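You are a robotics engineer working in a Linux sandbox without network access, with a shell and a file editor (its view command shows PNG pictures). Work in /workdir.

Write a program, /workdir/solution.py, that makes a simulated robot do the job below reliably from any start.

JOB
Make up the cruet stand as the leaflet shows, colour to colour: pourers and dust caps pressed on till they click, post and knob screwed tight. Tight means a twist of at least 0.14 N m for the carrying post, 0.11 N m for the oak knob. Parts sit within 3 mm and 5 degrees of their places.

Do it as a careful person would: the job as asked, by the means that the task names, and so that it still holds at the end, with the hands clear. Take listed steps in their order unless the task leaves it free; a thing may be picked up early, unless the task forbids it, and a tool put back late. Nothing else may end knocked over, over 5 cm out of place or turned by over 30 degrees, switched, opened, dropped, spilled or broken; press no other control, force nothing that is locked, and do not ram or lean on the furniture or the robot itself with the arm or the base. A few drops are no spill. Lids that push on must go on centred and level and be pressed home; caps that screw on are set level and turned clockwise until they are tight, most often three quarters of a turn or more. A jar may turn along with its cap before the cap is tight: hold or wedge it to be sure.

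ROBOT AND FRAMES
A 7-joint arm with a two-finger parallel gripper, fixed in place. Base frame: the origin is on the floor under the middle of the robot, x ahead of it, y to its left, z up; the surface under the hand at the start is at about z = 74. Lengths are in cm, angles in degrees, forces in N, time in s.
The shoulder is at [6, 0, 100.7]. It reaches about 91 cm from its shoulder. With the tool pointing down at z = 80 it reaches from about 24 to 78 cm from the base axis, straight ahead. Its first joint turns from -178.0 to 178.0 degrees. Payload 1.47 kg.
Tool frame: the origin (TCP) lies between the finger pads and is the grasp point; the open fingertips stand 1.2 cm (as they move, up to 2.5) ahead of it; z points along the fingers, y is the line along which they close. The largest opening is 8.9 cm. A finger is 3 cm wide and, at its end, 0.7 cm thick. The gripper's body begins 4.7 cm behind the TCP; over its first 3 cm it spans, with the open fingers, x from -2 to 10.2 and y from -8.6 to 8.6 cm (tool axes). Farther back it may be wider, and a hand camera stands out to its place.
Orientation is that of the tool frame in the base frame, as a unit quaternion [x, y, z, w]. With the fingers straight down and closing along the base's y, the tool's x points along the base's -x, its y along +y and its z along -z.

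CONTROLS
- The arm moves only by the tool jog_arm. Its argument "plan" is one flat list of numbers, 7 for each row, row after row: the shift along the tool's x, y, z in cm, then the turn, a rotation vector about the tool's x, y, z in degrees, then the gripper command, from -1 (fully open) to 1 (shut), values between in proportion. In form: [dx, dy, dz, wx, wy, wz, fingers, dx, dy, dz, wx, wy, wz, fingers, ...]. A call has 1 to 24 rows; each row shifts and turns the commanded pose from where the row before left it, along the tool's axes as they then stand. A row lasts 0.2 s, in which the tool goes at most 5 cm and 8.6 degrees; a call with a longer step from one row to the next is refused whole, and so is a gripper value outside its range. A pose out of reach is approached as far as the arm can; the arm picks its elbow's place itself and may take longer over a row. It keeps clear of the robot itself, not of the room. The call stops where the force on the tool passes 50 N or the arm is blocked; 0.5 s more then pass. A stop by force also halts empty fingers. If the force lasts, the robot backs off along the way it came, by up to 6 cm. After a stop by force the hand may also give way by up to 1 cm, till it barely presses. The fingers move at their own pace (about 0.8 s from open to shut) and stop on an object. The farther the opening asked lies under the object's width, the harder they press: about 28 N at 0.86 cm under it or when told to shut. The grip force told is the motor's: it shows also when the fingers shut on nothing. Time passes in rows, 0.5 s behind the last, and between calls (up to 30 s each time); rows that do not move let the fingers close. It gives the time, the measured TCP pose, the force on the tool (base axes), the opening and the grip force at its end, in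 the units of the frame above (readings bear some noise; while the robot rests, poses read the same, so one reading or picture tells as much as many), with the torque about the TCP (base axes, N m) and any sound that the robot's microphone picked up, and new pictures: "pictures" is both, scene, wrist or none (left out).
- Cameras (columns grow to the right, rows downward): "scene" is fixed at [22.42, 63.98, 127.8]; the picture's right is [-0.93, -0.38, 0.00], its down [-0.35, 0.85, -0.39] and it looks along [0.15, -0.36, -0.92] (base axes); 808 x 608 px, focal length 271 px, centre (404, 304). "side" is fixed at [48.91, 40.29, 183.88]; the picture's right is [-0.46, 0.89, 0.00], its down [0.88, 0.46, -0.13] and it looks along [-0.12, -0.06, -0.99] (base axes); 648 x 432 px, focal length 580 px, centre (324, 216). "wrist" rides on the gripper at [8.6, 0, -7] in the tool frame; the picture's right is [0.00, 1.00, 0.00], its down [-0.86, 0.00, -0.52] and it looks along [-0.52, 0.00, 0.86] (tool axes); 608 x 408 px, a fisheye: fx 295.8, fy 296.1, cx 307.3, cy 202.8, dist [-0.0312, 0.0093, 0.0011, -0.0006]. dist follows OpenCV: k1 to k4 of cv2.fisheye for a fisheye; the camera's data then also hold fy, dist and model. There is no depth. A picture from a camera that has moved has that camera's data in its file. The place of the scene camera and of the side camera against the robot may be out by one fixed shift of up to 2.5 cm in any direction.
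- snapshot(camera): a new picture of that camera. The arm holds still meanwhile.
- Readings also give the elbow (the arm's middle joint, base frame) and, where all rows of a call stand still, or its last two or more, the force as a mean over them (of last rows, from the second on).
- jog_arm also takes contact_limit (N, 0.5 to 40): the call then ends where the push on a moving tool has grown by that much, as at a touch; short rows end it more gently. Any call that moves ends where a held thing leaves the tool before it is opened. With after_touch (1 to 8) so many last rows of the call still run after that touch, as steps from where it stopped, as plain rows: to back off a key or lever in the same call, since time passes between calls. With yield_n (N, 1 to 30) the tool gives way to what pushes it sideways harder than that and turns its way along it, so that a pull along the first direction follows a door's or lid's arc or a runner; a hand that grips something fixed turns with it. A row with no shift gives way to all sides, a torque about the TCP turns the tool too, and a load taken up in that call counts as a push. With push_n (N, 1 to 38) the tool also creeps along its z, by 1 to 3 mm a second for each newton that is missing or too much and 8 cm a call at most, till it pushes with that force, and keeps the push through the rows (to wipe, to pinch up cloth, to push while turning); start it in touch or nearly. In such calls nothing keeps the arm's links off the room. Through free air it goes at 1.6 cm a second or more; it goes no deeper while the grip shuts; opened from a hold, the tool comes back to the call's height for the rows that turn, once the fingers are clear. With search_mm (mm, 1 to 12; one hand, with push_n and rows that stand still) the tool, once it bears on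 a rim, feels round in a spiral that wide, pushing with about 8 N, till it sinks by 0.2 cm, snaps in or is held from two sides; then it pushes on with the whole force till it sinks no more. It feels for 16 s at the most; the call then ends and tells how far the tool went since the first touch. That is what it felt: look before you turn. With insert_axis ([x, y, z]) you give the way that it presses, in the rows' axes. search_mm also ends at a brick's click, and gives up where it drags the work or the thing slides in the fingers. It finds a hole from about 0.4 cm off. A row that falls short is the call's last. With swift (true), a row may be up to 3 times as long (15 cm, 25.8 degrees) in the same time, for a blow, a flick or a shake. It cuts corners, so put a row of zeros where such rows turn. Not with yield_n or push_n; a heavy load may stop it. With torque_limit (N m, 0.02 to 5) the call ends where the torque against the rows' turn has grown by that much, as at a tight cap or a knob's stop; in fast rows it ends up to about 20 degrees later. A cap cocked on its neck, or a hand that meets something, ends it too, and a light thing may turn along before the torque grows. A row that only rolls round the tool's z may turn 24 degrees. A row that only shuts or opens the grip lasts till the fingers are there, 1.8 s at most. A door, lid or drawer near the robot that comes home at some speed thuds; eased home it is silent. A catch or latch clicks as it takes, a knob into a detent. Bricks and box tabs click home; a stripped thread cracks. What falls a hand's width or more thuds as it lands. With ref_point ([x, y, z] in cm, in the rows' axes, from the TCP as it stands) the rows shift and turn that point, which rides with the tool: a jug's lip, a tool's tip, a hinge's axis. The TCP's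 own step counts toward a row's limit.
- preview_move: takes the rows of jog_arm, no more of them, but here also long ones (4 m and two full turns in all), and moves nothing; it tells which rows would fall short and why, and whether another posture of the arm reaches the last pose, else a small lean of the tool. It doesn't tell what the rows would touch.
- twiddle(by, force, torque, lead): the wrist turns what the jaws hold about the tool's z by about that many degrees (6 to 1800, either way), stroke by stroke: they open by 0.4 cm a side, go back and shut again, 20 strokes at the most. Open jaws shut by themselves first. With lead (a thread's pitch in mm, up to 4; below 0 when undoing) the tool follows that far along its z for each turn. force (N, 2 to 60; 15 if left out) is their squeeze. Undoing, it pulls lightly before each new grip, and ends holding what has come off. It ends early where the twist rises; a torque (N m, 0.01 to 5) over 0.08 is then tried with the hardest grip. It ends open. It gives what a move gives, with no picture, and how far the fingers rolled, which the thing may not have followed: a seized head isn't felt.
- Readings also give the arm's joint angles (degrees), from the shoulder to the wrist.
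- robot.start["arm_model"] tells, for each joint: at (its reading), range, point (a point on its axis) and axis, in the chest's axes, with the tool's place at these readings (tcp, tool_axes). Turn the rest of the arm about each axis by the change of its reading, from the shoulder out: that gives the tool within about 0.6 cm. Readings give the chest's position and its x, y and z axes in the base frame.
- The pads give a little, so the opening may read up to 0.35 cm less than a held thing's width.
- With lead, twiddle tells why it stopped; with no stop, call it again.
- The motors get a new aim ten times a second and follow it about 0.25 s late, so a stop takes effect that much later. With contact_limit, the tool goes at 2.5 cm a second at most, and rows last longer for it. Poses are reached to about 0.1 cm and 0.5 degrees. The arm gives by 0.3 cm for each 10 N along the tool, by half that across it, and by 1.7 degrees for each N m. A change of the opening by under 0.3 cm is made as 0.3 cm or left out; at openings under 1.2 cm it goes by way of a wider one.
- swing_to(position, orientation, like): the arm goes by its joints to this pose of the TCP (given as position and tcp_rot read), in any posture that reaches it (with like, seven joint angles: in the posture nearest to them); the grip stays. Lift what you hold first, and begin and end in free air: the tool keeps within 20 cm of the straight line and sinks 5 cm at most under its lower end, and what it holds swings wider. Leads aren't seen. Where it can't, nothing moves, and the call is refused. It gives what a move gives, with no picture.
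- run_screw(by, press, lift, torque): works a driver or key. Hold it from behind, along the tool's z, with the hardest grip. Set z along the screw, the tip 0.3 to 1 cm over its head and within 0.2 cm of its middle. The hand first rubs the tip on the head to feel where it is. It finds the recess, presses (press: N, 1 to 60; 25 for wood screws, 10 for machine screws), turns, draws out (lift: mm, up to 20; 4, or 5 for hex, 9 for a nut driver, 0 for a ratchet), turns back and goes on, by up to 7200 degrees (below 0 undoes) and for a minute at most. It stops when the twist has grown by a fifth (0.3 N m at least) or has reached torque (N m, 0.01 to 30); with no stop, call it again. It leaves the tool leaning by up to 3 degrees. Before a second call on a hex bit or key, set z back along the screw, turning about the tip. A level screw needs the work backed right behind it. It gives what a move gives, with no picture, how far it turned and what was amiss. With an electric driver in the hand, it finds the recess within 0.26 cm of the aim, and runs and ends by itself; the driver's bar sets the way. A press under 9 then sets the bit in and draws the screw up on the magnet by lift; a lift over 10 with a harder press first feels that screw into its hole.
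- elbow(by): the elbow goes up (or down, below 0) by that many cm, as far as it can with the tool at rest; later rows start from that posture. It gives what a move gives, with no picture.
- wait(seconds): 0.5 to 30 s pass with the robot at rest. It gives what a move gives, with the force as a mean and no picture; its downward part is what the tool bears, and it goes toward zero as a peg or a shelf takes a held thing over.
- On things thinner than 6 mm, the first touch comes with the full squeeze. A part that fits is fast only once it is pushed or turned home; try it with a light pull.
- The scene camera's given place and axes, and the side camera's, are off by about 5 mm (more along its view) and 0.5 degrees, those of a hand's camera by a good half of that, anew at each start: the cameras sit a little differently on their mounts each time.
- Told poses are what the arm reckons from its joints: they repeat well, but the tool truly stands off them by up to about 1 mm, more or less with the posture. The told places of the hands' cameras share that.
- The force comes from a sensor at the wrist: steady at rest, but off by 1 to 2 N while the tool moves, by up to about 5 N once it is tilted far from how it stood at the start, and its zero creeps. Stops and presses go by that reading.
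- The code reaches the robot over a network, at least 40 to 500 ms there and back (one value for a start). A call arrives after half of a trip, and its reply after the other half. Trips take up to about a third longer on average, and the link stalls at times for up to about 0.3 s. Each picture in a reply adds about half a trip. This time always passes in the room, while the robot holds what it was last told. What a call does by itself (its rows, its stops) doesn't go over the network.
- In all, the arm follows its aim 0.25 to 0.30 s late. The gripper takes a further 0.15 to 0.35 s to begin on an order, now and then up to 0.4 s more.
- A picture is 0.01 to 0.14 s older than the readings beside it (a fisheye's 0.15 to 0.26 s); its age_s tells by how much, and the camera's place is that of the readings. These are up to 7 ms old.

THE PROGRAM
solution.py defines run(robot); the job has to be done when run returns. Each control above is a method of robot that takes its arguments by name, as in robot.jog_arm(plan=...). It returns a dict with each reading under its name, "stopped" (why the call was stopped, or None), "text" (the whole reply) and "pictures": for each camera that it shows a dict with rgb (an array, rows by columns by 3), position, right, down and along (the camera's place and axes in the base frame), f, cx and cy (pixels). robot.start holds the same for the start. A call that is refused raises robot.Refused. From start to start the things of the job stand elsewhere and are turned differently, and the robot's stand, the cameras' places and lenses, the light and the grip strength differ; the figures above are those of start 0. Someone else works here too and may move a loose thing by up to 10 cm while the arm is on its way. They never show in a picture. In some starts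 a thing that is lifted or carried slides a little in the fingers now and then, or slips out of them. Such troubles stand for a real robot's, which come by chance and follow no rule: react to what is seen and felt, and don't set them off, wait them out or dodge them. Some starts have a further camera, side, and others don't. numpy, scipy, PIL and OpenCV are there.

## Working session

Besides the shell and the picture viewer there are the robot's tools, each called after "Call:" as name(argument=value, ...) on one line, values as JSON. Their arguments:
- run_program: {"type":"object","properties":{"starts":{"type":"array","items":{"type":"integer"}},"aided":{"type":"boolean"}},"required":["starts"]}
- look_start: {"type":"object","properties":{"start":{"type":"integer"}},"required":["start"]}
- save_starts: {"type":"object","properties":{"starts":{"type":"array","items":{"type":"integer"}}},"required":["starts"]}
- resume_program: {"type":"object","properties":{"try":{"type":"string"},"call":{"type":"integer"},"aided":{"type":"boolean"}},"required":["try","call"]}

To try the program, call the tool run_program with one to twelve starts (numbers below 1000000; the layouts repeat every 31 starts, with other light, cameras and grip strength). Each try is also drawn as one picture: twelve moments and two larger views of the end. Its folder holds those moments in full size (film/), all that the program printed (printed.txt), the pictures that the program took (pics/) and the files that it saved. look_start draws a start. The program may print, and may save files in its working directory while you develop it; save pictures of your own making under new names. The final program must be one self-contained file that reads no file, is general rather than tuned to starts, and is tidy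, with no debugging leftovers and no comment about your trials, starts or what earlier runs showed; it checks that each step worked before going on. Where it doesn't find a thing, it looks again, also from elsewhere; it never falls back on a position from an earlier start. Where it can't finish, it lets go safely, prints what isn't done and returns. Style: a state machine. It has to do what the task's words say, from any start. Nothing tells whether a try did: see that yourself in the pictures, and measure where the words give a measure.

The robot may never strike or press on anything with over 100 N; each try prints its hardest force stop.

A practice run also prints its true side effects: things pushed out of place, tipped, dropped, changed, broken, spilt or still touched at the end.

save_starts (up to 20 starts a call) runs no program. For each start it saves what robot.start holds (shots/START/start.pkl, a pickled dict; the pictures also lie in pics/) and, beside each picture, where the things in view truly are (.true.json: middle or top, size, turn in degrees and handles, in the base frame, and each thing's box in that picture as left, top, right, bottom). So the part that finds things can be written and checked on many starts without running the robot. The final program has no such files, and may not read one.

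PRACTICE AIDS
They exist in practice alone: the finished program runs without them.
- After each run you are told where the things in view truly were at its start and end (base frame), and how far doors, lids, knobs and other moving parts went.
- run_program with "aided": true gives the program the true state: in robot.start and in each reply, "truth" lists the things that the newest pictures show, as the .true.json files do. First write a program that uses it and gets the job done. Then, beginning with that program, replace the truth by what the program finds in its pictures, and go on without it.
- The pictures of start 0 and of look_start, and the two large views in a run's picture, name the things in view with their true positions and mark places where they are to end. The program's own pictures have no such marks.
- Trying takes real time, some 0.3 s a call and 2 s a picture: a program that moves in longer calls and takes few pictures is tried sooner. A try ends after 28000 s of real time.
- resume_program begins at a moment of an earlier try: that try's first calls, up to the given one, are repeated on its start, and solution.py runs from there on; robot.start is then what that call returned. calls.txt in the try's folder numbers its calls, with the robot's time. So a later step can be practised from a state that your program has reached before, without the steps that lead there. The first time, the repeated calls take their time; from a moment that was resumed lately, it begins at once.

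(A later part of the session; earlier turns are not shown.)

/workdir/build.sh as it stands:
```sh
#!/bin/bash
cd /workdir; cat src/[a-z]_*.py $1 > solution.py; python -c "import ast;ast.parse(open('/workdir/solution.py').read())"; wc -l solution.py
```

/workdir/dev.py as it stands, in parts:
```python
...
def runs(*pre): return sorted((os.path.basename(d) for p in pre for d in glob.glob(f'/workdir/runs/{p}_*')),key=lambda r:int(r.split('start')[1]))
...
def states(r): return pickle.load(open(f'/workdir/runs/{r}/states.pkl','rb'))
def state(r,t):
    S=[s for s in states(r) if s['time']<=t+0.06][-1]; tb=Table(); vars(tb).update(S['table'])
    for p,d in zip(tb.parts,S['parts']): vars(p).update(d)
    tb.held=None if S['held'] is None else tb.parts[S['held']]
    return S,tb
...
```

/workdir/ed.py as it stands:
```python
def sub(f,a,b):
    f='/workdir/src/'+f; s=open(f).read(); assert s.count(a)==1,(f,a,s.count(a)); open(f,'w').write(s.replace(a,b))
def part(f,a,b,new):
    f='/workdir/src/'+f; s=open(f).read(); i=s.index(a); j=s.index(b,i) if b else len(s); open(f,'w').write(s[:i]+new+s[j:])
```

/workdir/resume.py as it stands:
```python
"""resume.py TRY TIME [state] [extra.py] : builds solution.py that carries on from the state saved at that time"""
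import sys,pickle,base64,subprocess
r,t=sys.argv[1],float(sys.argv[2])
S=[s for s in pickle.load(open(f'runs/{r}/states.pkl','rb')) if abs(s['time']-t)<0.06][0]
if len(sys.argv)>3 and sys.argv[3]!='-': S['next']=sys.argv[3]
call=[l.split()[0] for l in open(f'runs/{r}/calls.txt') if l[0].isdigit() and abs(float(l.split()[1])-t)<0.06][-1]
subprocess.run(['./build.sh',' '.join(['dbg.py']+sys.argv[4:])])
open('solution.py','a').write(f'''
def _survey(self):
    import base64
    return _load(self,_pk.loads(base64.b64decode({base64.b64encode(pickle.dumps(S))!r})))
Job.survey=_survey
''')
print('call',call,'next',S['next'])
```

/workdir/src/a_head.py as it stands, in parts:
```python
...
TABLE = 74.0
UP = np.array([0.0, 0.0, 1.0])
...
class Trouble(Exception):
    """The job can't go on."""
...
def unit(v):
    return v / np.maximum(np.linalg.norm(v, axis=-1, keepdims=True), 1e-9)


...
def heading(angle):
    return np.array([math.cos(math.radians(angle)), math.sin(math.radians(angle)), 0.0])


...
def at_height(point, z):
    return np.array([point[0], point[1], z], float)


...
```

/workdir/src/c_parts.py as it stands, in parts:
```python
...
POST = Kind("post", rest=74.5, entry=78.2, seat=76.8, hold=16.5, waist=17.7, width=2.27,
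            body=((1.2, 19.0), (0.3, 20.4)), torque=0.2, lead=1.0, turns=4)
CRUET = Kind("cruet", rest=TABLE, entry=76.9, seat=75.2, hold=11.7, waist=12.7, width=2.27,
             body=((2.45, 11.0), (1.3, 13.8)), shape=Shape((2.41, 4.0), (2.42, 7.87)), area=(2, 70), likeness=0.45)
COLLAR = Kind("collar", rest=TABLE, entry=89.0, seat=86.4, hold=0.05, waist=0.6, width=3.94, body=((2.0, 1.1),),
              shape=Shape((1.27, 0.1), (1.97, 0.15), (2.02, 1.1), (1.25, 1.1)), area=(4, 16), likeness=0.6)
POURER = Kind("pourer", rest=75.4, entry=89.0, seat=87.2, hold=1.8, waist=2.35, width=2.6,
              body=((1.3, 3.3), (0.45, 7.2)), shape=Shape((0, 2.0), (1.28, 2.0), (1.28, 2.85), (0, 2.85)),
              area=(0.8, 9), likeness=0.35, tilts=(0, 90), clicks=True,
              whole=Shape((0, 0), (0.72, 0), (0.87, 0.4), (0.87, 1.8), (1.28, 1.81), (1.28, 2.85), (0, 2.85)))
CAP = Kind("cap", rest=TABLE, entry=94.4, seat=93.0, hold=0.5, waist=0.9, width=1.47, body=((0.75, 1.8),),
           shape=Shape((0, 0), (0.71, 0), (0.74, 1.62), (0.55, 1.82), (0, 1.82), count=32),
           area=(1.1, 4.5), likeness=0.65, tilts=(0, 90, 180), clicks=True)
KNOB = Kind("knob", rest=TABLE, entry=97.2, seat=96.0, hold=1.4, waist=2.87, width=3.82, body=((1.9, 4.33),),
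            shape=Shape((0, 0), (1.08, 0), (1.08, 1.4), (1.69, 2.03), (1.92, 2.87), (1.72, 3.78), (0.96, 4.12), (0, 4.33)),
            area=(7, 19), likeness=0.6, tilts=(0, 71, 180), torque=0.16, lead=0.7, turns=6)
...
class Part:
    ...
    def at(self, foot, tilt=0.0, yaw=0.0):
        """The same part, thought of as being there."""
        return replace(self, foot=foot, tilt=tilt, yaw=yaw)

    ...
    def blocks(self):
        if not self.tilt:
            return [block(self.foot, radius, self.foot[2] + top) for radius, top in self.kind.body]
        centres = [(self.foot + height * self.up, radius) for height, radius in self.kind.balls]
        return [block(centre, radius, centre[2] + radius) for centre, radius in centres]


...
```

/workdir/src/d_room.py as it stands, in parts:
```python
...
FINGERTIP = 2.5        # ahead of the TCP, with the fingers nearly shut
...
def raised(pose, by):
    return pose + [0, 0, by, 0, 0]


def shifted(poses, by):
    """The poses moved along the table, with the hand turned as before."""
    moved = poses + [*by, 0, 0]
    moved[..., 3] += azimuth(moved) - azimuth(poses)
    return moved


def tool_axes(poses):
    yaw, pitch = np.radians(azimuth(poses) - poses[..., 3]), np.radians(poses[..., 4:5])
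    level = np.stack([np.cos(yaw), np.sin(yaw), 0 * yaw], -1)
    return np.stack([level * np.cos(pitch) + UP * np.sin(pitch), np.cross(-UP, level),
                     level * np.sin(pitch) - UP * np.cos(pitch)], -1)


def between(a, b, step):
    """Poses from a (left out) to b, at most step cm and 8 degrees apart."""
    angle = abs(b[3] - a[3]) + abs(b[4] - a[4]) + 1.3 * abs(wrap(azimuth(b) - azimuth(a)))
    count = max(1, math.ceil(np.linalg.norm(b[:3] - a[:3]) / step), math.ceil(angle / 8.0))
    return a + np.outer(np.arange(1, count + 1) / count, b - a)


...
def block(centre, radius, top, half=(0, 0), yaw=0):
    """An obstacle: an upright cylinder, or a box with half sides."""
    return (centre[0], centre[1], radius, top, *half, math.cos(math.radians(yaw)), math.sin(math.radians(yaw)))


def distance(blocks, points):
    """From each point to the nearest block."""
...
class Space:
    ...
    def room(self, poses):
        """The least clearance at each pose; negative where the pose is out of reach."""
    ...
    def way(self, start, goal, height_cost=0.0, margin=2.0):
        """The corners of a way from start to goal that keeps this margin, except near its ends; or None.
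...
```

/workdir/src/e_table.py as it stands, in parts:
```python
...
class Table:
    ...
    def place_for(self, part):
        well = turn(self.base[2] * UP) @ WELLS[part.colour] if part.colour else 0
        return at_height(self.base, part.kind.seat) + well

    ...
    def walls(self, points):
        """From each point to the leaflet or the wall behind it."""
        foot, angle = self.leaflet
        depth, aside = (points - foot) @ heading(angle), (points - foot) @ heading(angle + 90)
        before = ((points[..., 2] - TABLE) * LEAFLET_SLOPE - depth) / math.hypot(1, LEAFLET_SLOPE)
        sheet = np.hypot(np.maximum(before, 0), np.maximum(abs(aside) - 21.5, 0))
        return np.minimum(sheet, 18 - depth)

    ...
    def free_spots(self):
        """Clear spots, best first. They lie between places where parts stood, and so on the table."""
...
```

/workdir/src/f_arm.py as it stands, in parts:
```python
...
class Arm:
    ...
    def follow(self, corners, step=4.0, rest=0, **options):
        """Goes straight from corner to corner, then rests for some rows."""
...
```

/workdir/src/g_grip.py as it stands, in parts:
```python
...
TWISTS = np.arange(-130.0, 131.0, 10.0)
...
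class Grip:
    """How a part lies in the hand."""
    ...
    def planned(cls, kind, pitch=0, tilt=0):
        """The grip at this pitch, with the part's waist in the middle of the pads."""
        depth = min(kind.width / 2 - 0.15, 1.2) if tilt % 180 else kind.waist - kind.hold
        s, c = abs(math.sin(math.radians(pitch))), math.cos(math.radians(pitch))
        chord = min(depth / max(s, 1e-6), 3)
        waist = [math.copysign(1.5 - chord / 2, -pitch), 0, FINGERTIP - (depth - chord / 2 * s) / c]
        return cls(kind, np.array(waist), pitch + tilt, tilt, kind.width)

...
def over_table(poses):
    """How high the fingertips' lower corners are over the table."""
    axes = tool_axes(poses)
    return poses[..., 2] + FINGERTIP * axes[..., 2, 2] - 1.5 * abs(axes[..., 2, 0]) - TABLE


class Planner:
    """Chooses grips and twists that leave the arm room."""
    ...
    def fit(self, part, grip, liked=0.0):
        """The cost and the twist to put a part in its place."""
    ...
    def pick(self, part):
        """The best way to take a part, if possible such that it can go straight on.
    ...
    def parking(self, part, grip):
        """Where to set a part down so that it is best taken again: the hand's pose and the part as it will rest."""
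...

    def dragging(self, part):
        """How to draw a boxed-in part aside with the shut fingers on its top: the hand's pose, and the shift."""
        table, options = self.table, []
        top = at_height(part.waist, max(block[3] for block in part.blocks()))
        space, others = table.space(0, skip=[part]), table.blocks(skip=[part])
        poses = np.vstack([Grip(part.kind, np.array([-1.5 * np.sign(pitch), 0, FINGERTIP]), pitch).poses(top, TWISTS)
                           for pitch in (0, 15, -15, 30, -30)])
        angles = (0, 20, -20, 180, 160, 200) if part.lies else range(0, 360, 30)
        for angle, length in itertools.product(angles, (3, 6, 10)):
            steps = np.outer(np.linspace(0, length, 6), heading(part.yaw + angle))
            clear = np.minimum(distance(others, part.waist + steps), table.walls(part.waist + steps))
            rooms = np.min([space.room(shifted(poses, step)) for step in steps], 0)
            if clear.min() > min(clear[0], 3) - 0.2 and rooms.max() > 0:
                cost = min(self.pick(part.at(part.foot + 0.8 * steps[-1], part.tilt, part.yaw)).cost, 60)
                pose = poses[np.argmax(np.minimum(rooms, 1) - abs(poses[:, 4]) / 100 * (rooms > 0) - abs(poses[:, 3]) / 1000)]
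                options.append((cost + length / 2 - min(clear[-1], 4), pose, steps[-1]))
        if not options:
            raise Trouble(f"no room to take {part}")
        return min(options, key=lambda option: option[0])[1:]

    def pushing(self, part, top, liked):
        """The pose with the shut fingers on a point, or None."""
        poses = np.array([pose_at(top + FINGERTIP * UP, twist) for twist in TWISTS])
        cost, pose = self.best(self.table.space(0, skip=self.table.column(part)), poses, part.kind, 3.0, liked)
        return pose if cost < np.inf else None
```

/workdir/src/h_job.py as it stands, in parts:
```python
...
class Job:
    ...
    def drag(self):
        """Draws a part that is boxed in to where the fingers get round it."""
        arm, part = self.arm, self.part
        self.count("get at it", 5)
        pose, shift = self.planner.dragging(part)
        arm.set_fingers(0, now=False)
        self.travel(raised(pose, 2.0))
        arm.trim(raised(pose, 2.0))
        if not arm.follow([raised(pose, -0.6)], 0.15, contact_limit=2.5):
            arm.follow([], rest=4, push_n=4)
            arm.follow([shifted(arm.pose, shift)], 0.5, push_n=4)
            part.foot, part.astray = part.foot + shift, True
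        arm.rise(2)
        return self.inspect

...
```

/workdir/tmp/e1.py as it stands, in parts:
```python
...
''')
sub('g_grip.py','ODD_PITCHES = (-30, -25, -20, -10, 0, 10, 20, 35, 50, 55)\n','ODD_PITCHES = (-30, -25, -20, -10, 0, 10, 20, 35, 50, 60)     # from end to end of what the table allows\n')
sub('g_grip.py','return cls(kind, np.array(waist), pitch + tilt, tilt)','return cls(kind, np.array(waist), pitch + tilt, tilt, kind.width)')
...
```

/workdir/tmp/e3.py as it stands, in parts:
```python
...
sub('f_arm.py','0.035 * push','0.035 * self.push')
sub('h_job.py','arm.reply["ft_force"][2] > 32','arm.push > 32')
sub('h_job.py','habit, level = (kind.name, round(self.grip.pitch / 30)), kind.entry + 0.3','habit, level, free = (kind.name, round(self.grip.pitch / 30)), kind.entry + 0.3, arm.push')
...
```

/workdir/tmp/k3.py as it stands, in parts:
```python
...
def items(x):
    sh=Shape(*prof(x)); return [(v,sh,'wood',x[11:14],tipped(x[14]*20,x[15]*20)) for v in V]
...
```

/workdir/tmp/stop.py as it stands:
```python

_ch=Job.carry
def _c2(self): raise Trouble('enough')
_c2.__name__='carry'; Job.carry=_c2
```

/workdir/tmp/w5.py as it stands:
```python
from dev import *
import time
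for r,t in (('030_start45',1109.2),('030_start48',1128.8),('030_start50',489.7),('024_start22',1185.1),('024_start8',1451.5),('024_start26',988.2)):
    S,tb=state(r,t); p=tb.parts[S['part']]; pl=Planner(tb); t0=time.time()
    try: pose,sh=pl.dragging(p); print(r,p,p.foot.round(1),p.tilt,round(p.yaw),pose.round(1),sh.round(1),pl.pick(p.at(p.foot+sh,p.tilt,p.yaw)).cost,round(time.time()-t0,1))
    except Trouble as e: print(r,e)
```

Call:
resume_program(try="030_start45", call=490, aided=true)

```text
start 45: the program ran to its end; ended at 1338 s after 79 calls; force stops 2, the hardest at 60 N; side effects: none; picture: runs/035_start45/film.png
truly, at the start (base frame, cm): marble cruet base middle [2.4, 50.8, 76.1], turned -2.0 degrees; olive oil cruet middle [-33.7, 45.0, 80.9], turned -62.0 degrees; cork drip collar middle [2.9, 69.5, 74.5], turned 175.0 degrees; sunflower oil cruet middle [-13.8, 43.1, 80.9], turned 62.0 degrees; cork drip collar middle [24.2, 43.9, 74.5], turned 133.0 degrees; wine vinegar cruet middle [-22.5, 37.1, 80.9], turned -54.0 degrees; cork drip collar middle [44.4, 48.8, 74.5], turned -60.0 degrees; rice vinegar cruet middle [-40.2, 54.7, 80.9], turned -134.0 degrees; cork drip collar middle [25.2, 69.3, 74.5], turned 90.0 degrees; carrying post middle [35.4, 62.4, 84.7], turned -91.0 degrees; green pourer middle [21.1, 62.7, 79.0], turned -1.0 degrees; green dust cap middle [48.2, 63.5, 74.9], turned -129.0 degrees; yellow pourer middle [30.1, 62.5, 79.0], turned -1.0 degrees; yellow dust cap middle [36.2, 39.9, 74.9], turned -66.0 degrees; red pourer middle [16.6, 62.8, 79.0], turned -1.0 degrees; red dust cap middle [-1.1, 64.4, 74.9], turned 17.0 degrees
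truly, at the end (base frame, cm): marble cruet base middle [2.4, 50.8, 76.1], turned -3.0 degrees; olive oil cruet middle [-2.0, 55.7, 82.1], turned -95.0 degrees; cork drip collar middle [6.9, 46.0, 86.9], turned 133.0 degrees; sunflower oil cruet middle [7.4, 55.2, 82.1], turned 13.0 degrees; cork drip collar middle [-2.5, 46.2, 86.9], turned -131.0 degrees; wine vinegar cruet middle [-2.5, 46.3, 82.1], turned -101.0 degrees; cork drip collar middle [-2.0, 55.7, 86.9], turned -13.0 degrees; rice vinegar cruet middle [6.9, 45.9, 82.1], turned -176.0 degrees; cork drip collar middle [7.4, 55.2, 86.9], turned 44.0 degrees; carrying post middle [2.4, 50.8, 87.0], turned -61.0 degrees; green pourer middle [-2.0, 55.7, 90.8], turned 67.0 degrees; green dust cap middle [48.2, 63.5, 74.9], turned -129.0 degrees; yellow pourer middle [7.4, 55.2, 90.8], turned 34.0 degrees; yellow dust cap middle [37.8, 42.8, 74.9], turned -65.0 degrees; red pourer middle [-2.5, 46.3, 90.8], turned -1.0 degrees; red dust cap middle [-1.1, 64.4, 74.9], turned 17.0 degrees
pourer (blue) pitch 0 rel 0 push 4 touch True 0.88 [[0.8, 0.7, 1.9], ([-0.9, 0.4, -0.3], np.float64(-0.09)), ([-0.8, -0.1, -0.1], np.float64(-0.5))] moved [0.02 0.03 0.  ] of [ 2.4 -1.8  0. ] tilt 90
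pourer (blue) pitch 0 rel 0 push 1.5 touch True 0.83 [[1.1, 0.8, 1.9], ([-0.9, 0.0, -0.3], np.float64(0.4)), ([-1.1, 0.2, -0.4], np.float64(0.02))] moved [-0.    0.02  0.  ] of [ 2.5 -1.7  0. ] tilt 90
cap (yellow) pitch 0 rel 0 push 4 touch True -0.06 [[-2.1, -1.4, 5.1], ([-1.3, -1.8, 5.0], np.float64(-0.05)), ([-0.4, -1.9, 4.6], np.float64(-0.06))] moved [ 0.14  3.05 -0.  ] of [0. 3. 0.] tilt 0
cap (yellow) pitch 0 rel 90 push 2 touch True -0.06 [[-1.3, -0.8, 2.2], ([0.1, 0.0, 1.7], np.float64(-0.07)), ([-0.3, -0.1, 2.0], np.float64(-0.05))] moved [-2.84 -0.06  0.  ] of [-3.  0.  0.] tilt 0
cap (yellow) pitch 15 rel 0 push 3 touch True -0.05 [[-2.1, -0.9, 3.3], ([-2.1, 0.0, 2.5], np.float64(-0.06)), ([-0.9, -0.5, 0.1], np.float64(-0.01))] moved [ 1.46 -0.07  0.  ] of [3. 0. 0.] tilt 0
cap (yellow) pitch -15 rel 90 push 3 touch True -0.05 [[-0.7, 0.2, 3.2], ([-2.7, -0.3, 3.8], np.float64(-0.08)), ([-2.2, -0.7, 2.7], np.float64(-0.06))] moved [ 2.79 -0.    0.  ] of [3. 0. 0.] tilt 0
Stopping: enough
Not done: pourer (blue)
Not done: cap (blue)
Not done: cap (red)
Not done: cap (yellow)
Not done: cap (green)
Not done: knob
```

```bash
cd /workdir; ./p - <<'E'
from ed import *
part('g_grip.py','    def dragging','    def pushing','''    def dragging(self, part):
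        """How to draw a boxed-in part aside with the shut fingers: the hand's pose, and the shift.

        The fingers bear on the part's top, or behind a pourer's flange.
        """
        table, options = self.table, []
        top = at_height(part.waist, max(block[3] for block in part.blocks()))
        space, others = table.space(0, skip=[part]), table.blocks(skip=[part])
        poses = np.vstack([Grip(part.kind, np.array([-1.5 * np.sign(pitch), 0, FINGERTIP]), pitch).poses(top, TWISTS)
                           for pitch in (0, 15, -15, 30, -30)])
        angles = (0, 20, -20, 180, 160, 200) if part.lies else range(0, 360, 30)
        for angle, length in itertools.product(angles, (3, 6, 10)):
            steps = np.outer(np.linspace(0, length, 6), heading(part.yaw + angle))
            clear = np.minimum(distance(others, part.waist + steps), table.walls(part.waist + steps))
            starts = shifted(poses, -2.0 * (part.kind is POURER) * unit(steps[-1]))
            rooms = np.min([space.room(shifted(starts, step)) for step in steps], 0)
            if clear.min() > min(clear[0], 3) - 0.2 and rooms.max() > 0:
                cost = min(self.pick(part.at(part.foot + 0.8 * steps[-1], part.tilt, part.yaw)).cost, 60)
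                scores = np.minimum(rooms, 1) * (1 - abs(starts[:, 4]) / 100 - abs(starts[:, 3]) / 1000)
                options.append((cost + length / 2 - min(clear[-1], 4), starts[scores.argmax()], steps[-1]))
        if not options:
            raise Trouble(f"no room to take {part}")
        return min(options, key=lambda option: option[0])[1:]

''')
sub('h_job.py','''        if not arm.follow([raised(pose, -0.6)], 0.15, contact_limit=2.5):
''','''        if not arm.follow([raised(pose, -over_table(pose) - 0.2)], 0.15, contact_limit=2.5):
''')
E
./p tmp/w5.py;  python resume.py 030_start45 1109.2 inspect tmp/stop.py
```

```text
030_start45 pourer (blue) [15.6 56.3 75.3] 90 142 [ 12.1  59.   79.5  71.7 -30. ] [ 7.9 -6.1  0. ] 9.23674057569834 0.6
030_start48 no room to take pourer (yellow)
030_start50 collar (red) [38.3 14.7 74. ] 0 0 [38.3 14.7 77.6 50.   0. ] [-2.6 -1.5  0. ] 3.211395210839842 3.3
024_start22 cap (green) [37.9 54.5 74.7] 90 275 [ 37.9  52.8  78.3 -30.  -15. ] [-0.8 -2.9  0. ] 16.4454267454557 1.1
024_start8 cap (red) [35.5 42.7 75.8] 180 0 [35.5 42.7 78.3  0.   0. ] [-1.5 -2.6  0. ] 39.514175910837366 3.3
024_start26 knob [43.  31.2 75. ] 72 193 [40.3 30.6 80.8  0.   0. ] [ 3.  -0.4  0. ] 7.587440873276544 2.5
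1729 solution.py
call 490 next inspect
```

Call:
resume_program(try="030_start45", call=490, aided=true)

```text
start 45: the program ran to its end; ended at 1272 s after 49 calls; force stops 0; side effects: none; picture: runs/036_start45/film.png
truly, at the start (base frame, cm): marble cruet base middle [2.4, 50.8, 76.1], turned -2.0 degrees; olive oil cruet middle [-33.7, 45.0, 80.9], turned -62.0 degrees; cork drip collar middle [2.9, 69.5, 74.5], turned 175.0 degrees; sunflower oil cruet middle [-13.8, 43.1, 80.9], turned 62.0 degrees; cork drip collar middle [24.2, 43.9, 74.5], turned 133.0 degrees; wine vinegar cruet middle [-22.5, 37.1, 80.9], turned -54.0 degrees; cork drip collar middle [44.4, 48.8, 74.5], turned -60.0 degrees; rice vinegar cruet middle [-40.2, 54.7, 80.9], turned -134.0 degrees; cork drip collar middle [25.2, 69.3, 74.5], turned 90.0 degrees; carrying post middle [35.4, 62.4, 84.7], turned -91.0 degrees; green pourer middle [21.1, 62.7, 79.0], turned -1.0 degrees; green dust cap middle [48.2, 63.5, 74.9], turned -129.0 degrees; yellow pourer middle [30.1, 62.5, 79.0], turned -1.0 degrees; yellow dust cap middle [36.2, 39.9, 74.9], turned -66.0 degrees; red pourer middle [16.6, 62.8, 79.0], turned -1.0 degrees; red dust cap middle [-1.1, 64.4, 74.9], turned 17.0 degrees
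truly, at the end (base frame, cm): marble cruet base middle [2.4, 50.8, 76.1], turned -3.0 degrees; olive oil cruet middle [-2.0, 55.7, 82.1], turned -95.0 degrees; cork drip collar middle [6.9, 46.0, 86.9], turned 133.0 degrees; sunflower oil cruet middle [7.4, 55.3, 82.1], turned 16.0 degrees; cork drip collar middle [-2.5, 46.2, 86.9], turned -131.0 degrees; wine vinegar cruet middle [-2.5, 46.3, 82.1], turned -101.0 degrees; cork drip collar middle [-2.0, 55.7, 86.9], turned -13.0 degrees; rice vinegar cruet middle [6.9, 45.9, 82.1], turned -176.0 degrees; cork drip collar middle [7.5, 55.2, 86.9], turned 45.0 degrees; carrying post middle [2.4, 50.8, 87.0], turned -61.0 degrees; green pourer middle [-2.0, 55.7, 90.8], turned 67.0 degrees; green dust cap middle [48.2, 63.5, 74.9], turned -129.0 degrees; yellow pourer middle [7.4, 55.3, 90.8], turned 38.0 degrees; yellow dust cap middle [36.2, 39.9, 74.9], turned -66.0 degrees; red pourer middle [-2.5, 46.3, 90.8], turned -1.0 degrees; red dust cap middle [-1.1, 64.4, 74.9], turned 17.0 degrees
Stopping: enough
Not done: pourer (blue)
Not done: cap (blue)
Not done: cap (red)
Not done: cap (yellow)
Not done: cap (green)
Not done: knob
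```

```bash
cd /workdir; head -24 runs/036_start45/log.txt | cut -c1-250
```

```text
t1129.2 inspect>take pourer (blue) q3 12 n6 cpu1 foot [15.7 56.4 75.3] T90 Y145 
t1129.2 take>drag pourer (blue) q3 12 n0 cpu0 
t1148.2 drag>inspect pourer (blue) q3 14 n6 cpu1  <touch z79.31>
t1166.9 inspect>choose pourer (blue) q3 8 n5 cpu1 foot [21.53 56.39 75.3 ] T90 Y159 
t1166.9 approach>drag pourer (blue) q3 8 n0 cpu0 pitch -30 twist -82 cost inf foot [21.53 56.39 75.3 ] T90 Y159 
t1184.9 drag>inspect pourer (blue) q3 26 n5 cpu2  <touch z78.27>
t1201.0 inspect>choose pourer (blue) q3 10 n4 cpu1 foot [23.   56.89 75.3 ] T90 Y166 
t1201.0 approach>drag pourer (blue) q3 10 n0 cpu0 pitch -30 twist -91 cost inf foot [23.   56.89 75.3 ] T90 Y166 
t1224.5 drag>inspect pourer (blue) q3 27 n8 cpu1  <touch z78.23>
t1240.0 inspect>choose pourer (blue) q3 11 n4 cpu1 foot [32.72 49.49 75.3 ] T90 Y-162 
t1245.3 approach>take pourer (blue) q3 6 n1 cpu0 pitch 50 twist 43 cost 11.5 foot [32.7  49.72 75.3 ] T90 Y-159 
t1256.1 take>carry pourer (blue) q3 3 n6 cpu0 w 2.59 g 27.9 F [-0.9, -0.2, -0.9] foot [32.62 49.71 77.33] 
t1272.2 finish>None pourer (blue) q3 -17 n5 cpu1  <!! short row 19 (row 19: the arm is stretched; short by 0.2 cm and 4.0 degrees)> <!! short row 18 (row 18: joint 6 at its end (1 is at the shoulder); short by 0.3 cm and 0.0 d> <!! short row 4 (row 4
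```

```bash
cd /workdir; tail -1 runs/036_start45/log.txt | cut -c1-900; cat > tmp/w6.py <<'E'
from dev import *
S,tb=state('036_start45',1256.1); p=tb.parts[S['part']]; pl=Planner(tb)
K={k.name:k for k in (POST,CRUET,COLLAR,POURER,CAP,KNOB)}
g=Grip(**dict(S['grip'],kind=K[S['grip']['kind']])); print(g.pitch,g.tilt,g.stances,pl.fit(p,g))
pose,rest=pl.parking(p,g); print(pose,rest.foot,rest.tilt,tb.free_spots())
E
./p tmp/w6.py
```

```text
t1272.2 finish>None pourer (blue) q3 -17 n5 cpu1  <!! short row 19 (row 19: the arm is stretched; short by 0.2 cm and 4.0 degrees)> <!! short row 18 (row 18: joint 6 at its end (1 is at the shoulder); short by 0.3 cm and 0.0 d> <!! short row 4 (row 4: joint 6 at its end (1 is at the shoulder); short by 1.1 cm and 1.0 deg>
-40.18507896280517 -90 [-90] (np.float64(1.8399999999999999), np.float64(80.0))
[  25.64924139   47.75881568   76.92993973 -110.           49.81492104] [22.61759072 47.88394804 75.3       ] 90 [array([24.96559148, 47.78703341, 74.        ]), array([46.4865125 , 48.80564299, 74.        ]), array([18.91348613, 50.21092954, 74.        ]), array([33.98693401, 49.25344572, 74.        ]), array([40.0797208 , 48.20377187, 74.        ]), array([23.76996531, 40.58124589, 74.        ]), array([15.41651555, 55.53478956, 74.        ]), array([30.75894449, 54.50468316, 74.        ]), array([ 5.77459305, 65.7541692 , 74.        ]), array([23.66671917, 55.5875644 , 74.        ]), array([46.38132669, 56.12283016, 74.        ]), array([17.16890806, 43.47230553, 74.        ]), array([37.76233245, 55.23587377, 74.        ]), array([-7.83276823, 65.66514537, 74.        ]), array([44.60931169, 41.45675522, 74.        ]), array([30.26412151, 41.80776572, 74.        ]), array([42.60589388, 63.23189173, 74.        ]), array([27.90691684, 34.84096341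, 74.        ]), array([40.5060528 , 36.96811635, 74.        ]), array([11.09933618, 35.54235877, 74.        ])]
```

```bash
cd /workdir; for d in runs/0{2,3}*; do grep -A3 "FORCED.*\(cruet\|post\)" $d/log.txt 2>/dev/null | grep "FORCED\|slipped>" | sed -E 's/ +/ /g' | cut -c1-150 | sed "s#^#$(basename $d) #"; done; grep -A4 "t238.7" runs/020_start12/log.txt | cut -c1-300;  grep -A3 "t365.9" runs/020_start17/log.txt | cut -c1-300
```

```text
023_start26 t0 FORCED-DROP cruet (yellow) [18.12 59.58 92.23 56.3 0.19]
023_start26 t222.7 slipped>inspect cruet (yellow) q3 52 n6 cpu0 foot [19.69 62.27 74. ] err [-1.19 -2.07 0. ] tilt 0 !!
023_start26 t0 FORCED-DROP cruet (red) [20.2 44.93 92.24 21.33 -0.23]
023_start26 t327.0 slipped>inspect cruet (red) q3 106 n7 cpu0 foot [17.91 42.86 74. ] err [1.89 1.64 0. ] tilt 0 !!
023_start8 t0 FORCED-DROP cruet (green) [37.85 51.35 92.17 9.33 -0.15]
023_start8 t266.2 slipped>inspect cruet (green) q3 74 n6 cpu0 foot [35.07 50.36 74. ] err [2.33 1.04 0. ] tilt 0 !!
030_start46 t0 FORCED-SLIP cruet (yellow) [13.75 43.72 82.8 ] place [30.55 50.94 75.2 ]
030_start46 t621.4 slipped>inspect cruet (yellow) q3 33 n7 cpu0 foot [14.05 43.17 74. ] err [ 2.25 -16.47 -4.5 ] tilt 90 !!
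t238.7 carry cruet (blue) EXC !! Dropped() [37.46, 39.97, 93.05] [0.0, 0.1, -0.1] 0.0 <!! stopped in row 4: the held thing left the tool; the commanded pose is now the measured one [37.46, 39.97, 93.05] [0.0, 0.1, -0.1]>
t240.3 lost>search cruet (blue) q3 23 n2 
t258.6 search>choose cruet (blue) q3 -20 n8 
t263.4 approach>take cruet (blue) q3 -3 n1 pitch 0 twist 0.0 foot [35.54 40.42 74.  ] err [-0.04  0.18  0.  ] tilt 0
t270.0 take>carry cruet (blue) q3 -3 n3 w 2.24 g 28.2 F [-0.1, 0.0, -3.0] foot [35.51 40.37 75.95] err [ 0.09  0.13 -0.05] tilt 1
t365.9 carry collar (yellow) EXC !! Dropped() [29.02, 51.01, 81.54] [-0.3, 0.0, 0.0] 0.0 <!! stopped in row 5: the held thing left the tool; the commanded pose is now the measured one [29.02, 51.01, 81.54] [-0.3, 0.0, 0.0]>
t367.1 lost>search collar (yellow) q3 0 n2 
t384.5 search>choose collar (yellow) q3 -7 n8 
t388.0 approach>take collar (yellow) q3 -9 n1 pitch 0 twist 0.0 foot [33.27 48.25 74.  ] err [-0.07 -0.15  0.  ] tilt 0
```

```bash
cd /workdir; cat > tmp/w7.py <<'E'
from dev import *
import time
K={k.name:k for k in (POST,CRUET,COLLAR,POURER,CAP,KNOB)}
H={}; t0=time.time()
for r in runs('027'):
    for S0 in states(r):
        if S0['next']=='carry' and S0['held'] is not None:
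            S,tb=state(r,S0['time']); p=tb.parts[S0['part']]; tb.held=p
            g=Grip(**dict(S0['grip'],kind=p.kind)); pl=Planner(tb)
            start=g.pose(p.foot+p.lift*UP,S0['pick']['twist']); c,tw=pl.fit(p,g,S0['job']['twist'])
            goal=g.pose(at_height(tb.place_for(p),p.kind.entry+2),tw)
            sp=tb.space(g.width,g.balls)
            w=next(filter(None,(sp.way(start,goal,0.1,m) for m in(2,1,.5))),None)
            if w is None: print('none',r,p); continue
            P=np.vstack([between(a,b,0.5) for a,b in zip([start]+w,w)])
            f=(P[:,:3]+tool_axes(P)@g.foot)[:,2]-TABLE
            H.setdefault(p.kind.name,[]).append((f.mean(),f.max(),len(f)/2))
for k,v in H.items(): v=np.array(v); print(k,len(v),'mean h',v[:,0].mean().round(1),'max h',np.percentile(v[:,1],[25,50,75,100]).round(1),'len',v[:,2].mean().round())
print(time.time()-t0)
E
./p tmp/w7.py
```

```text
post 15 mean h 6.0 max h [6.2 6.2 6.2 6.2] len 39.0
cruet 44 mean h 4.4 max h [ 4.9  4.9  4.9 12.8] len 32.0
collar 45 mean h 12.0 max h [20. 20. 20. 20.] len 45.0
pourer 44 mean h 13.1 max h [17. 17. 17. 25.] len 39.0
cap 44 mean h 13.5 max h [22.4 23.7 24.  25.4] len 46.0
knob 11 mean h 15.8 max h [25.2 25.2 25.2 25.2] len 39.0
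24.887614727020264
```

```bash
cd /workdir; ./p - <<'E'
from ed import *
sub('g_grip.py','''        return cls(kind, np.array(waist), pitch + tilt, tilt, kind.width)''','''        return cls(kind, np.array(waist), pitch + tilt, tilt, kind.width)''')
E
./build.sh dbg.py
```

```text
1725 solution.py
```

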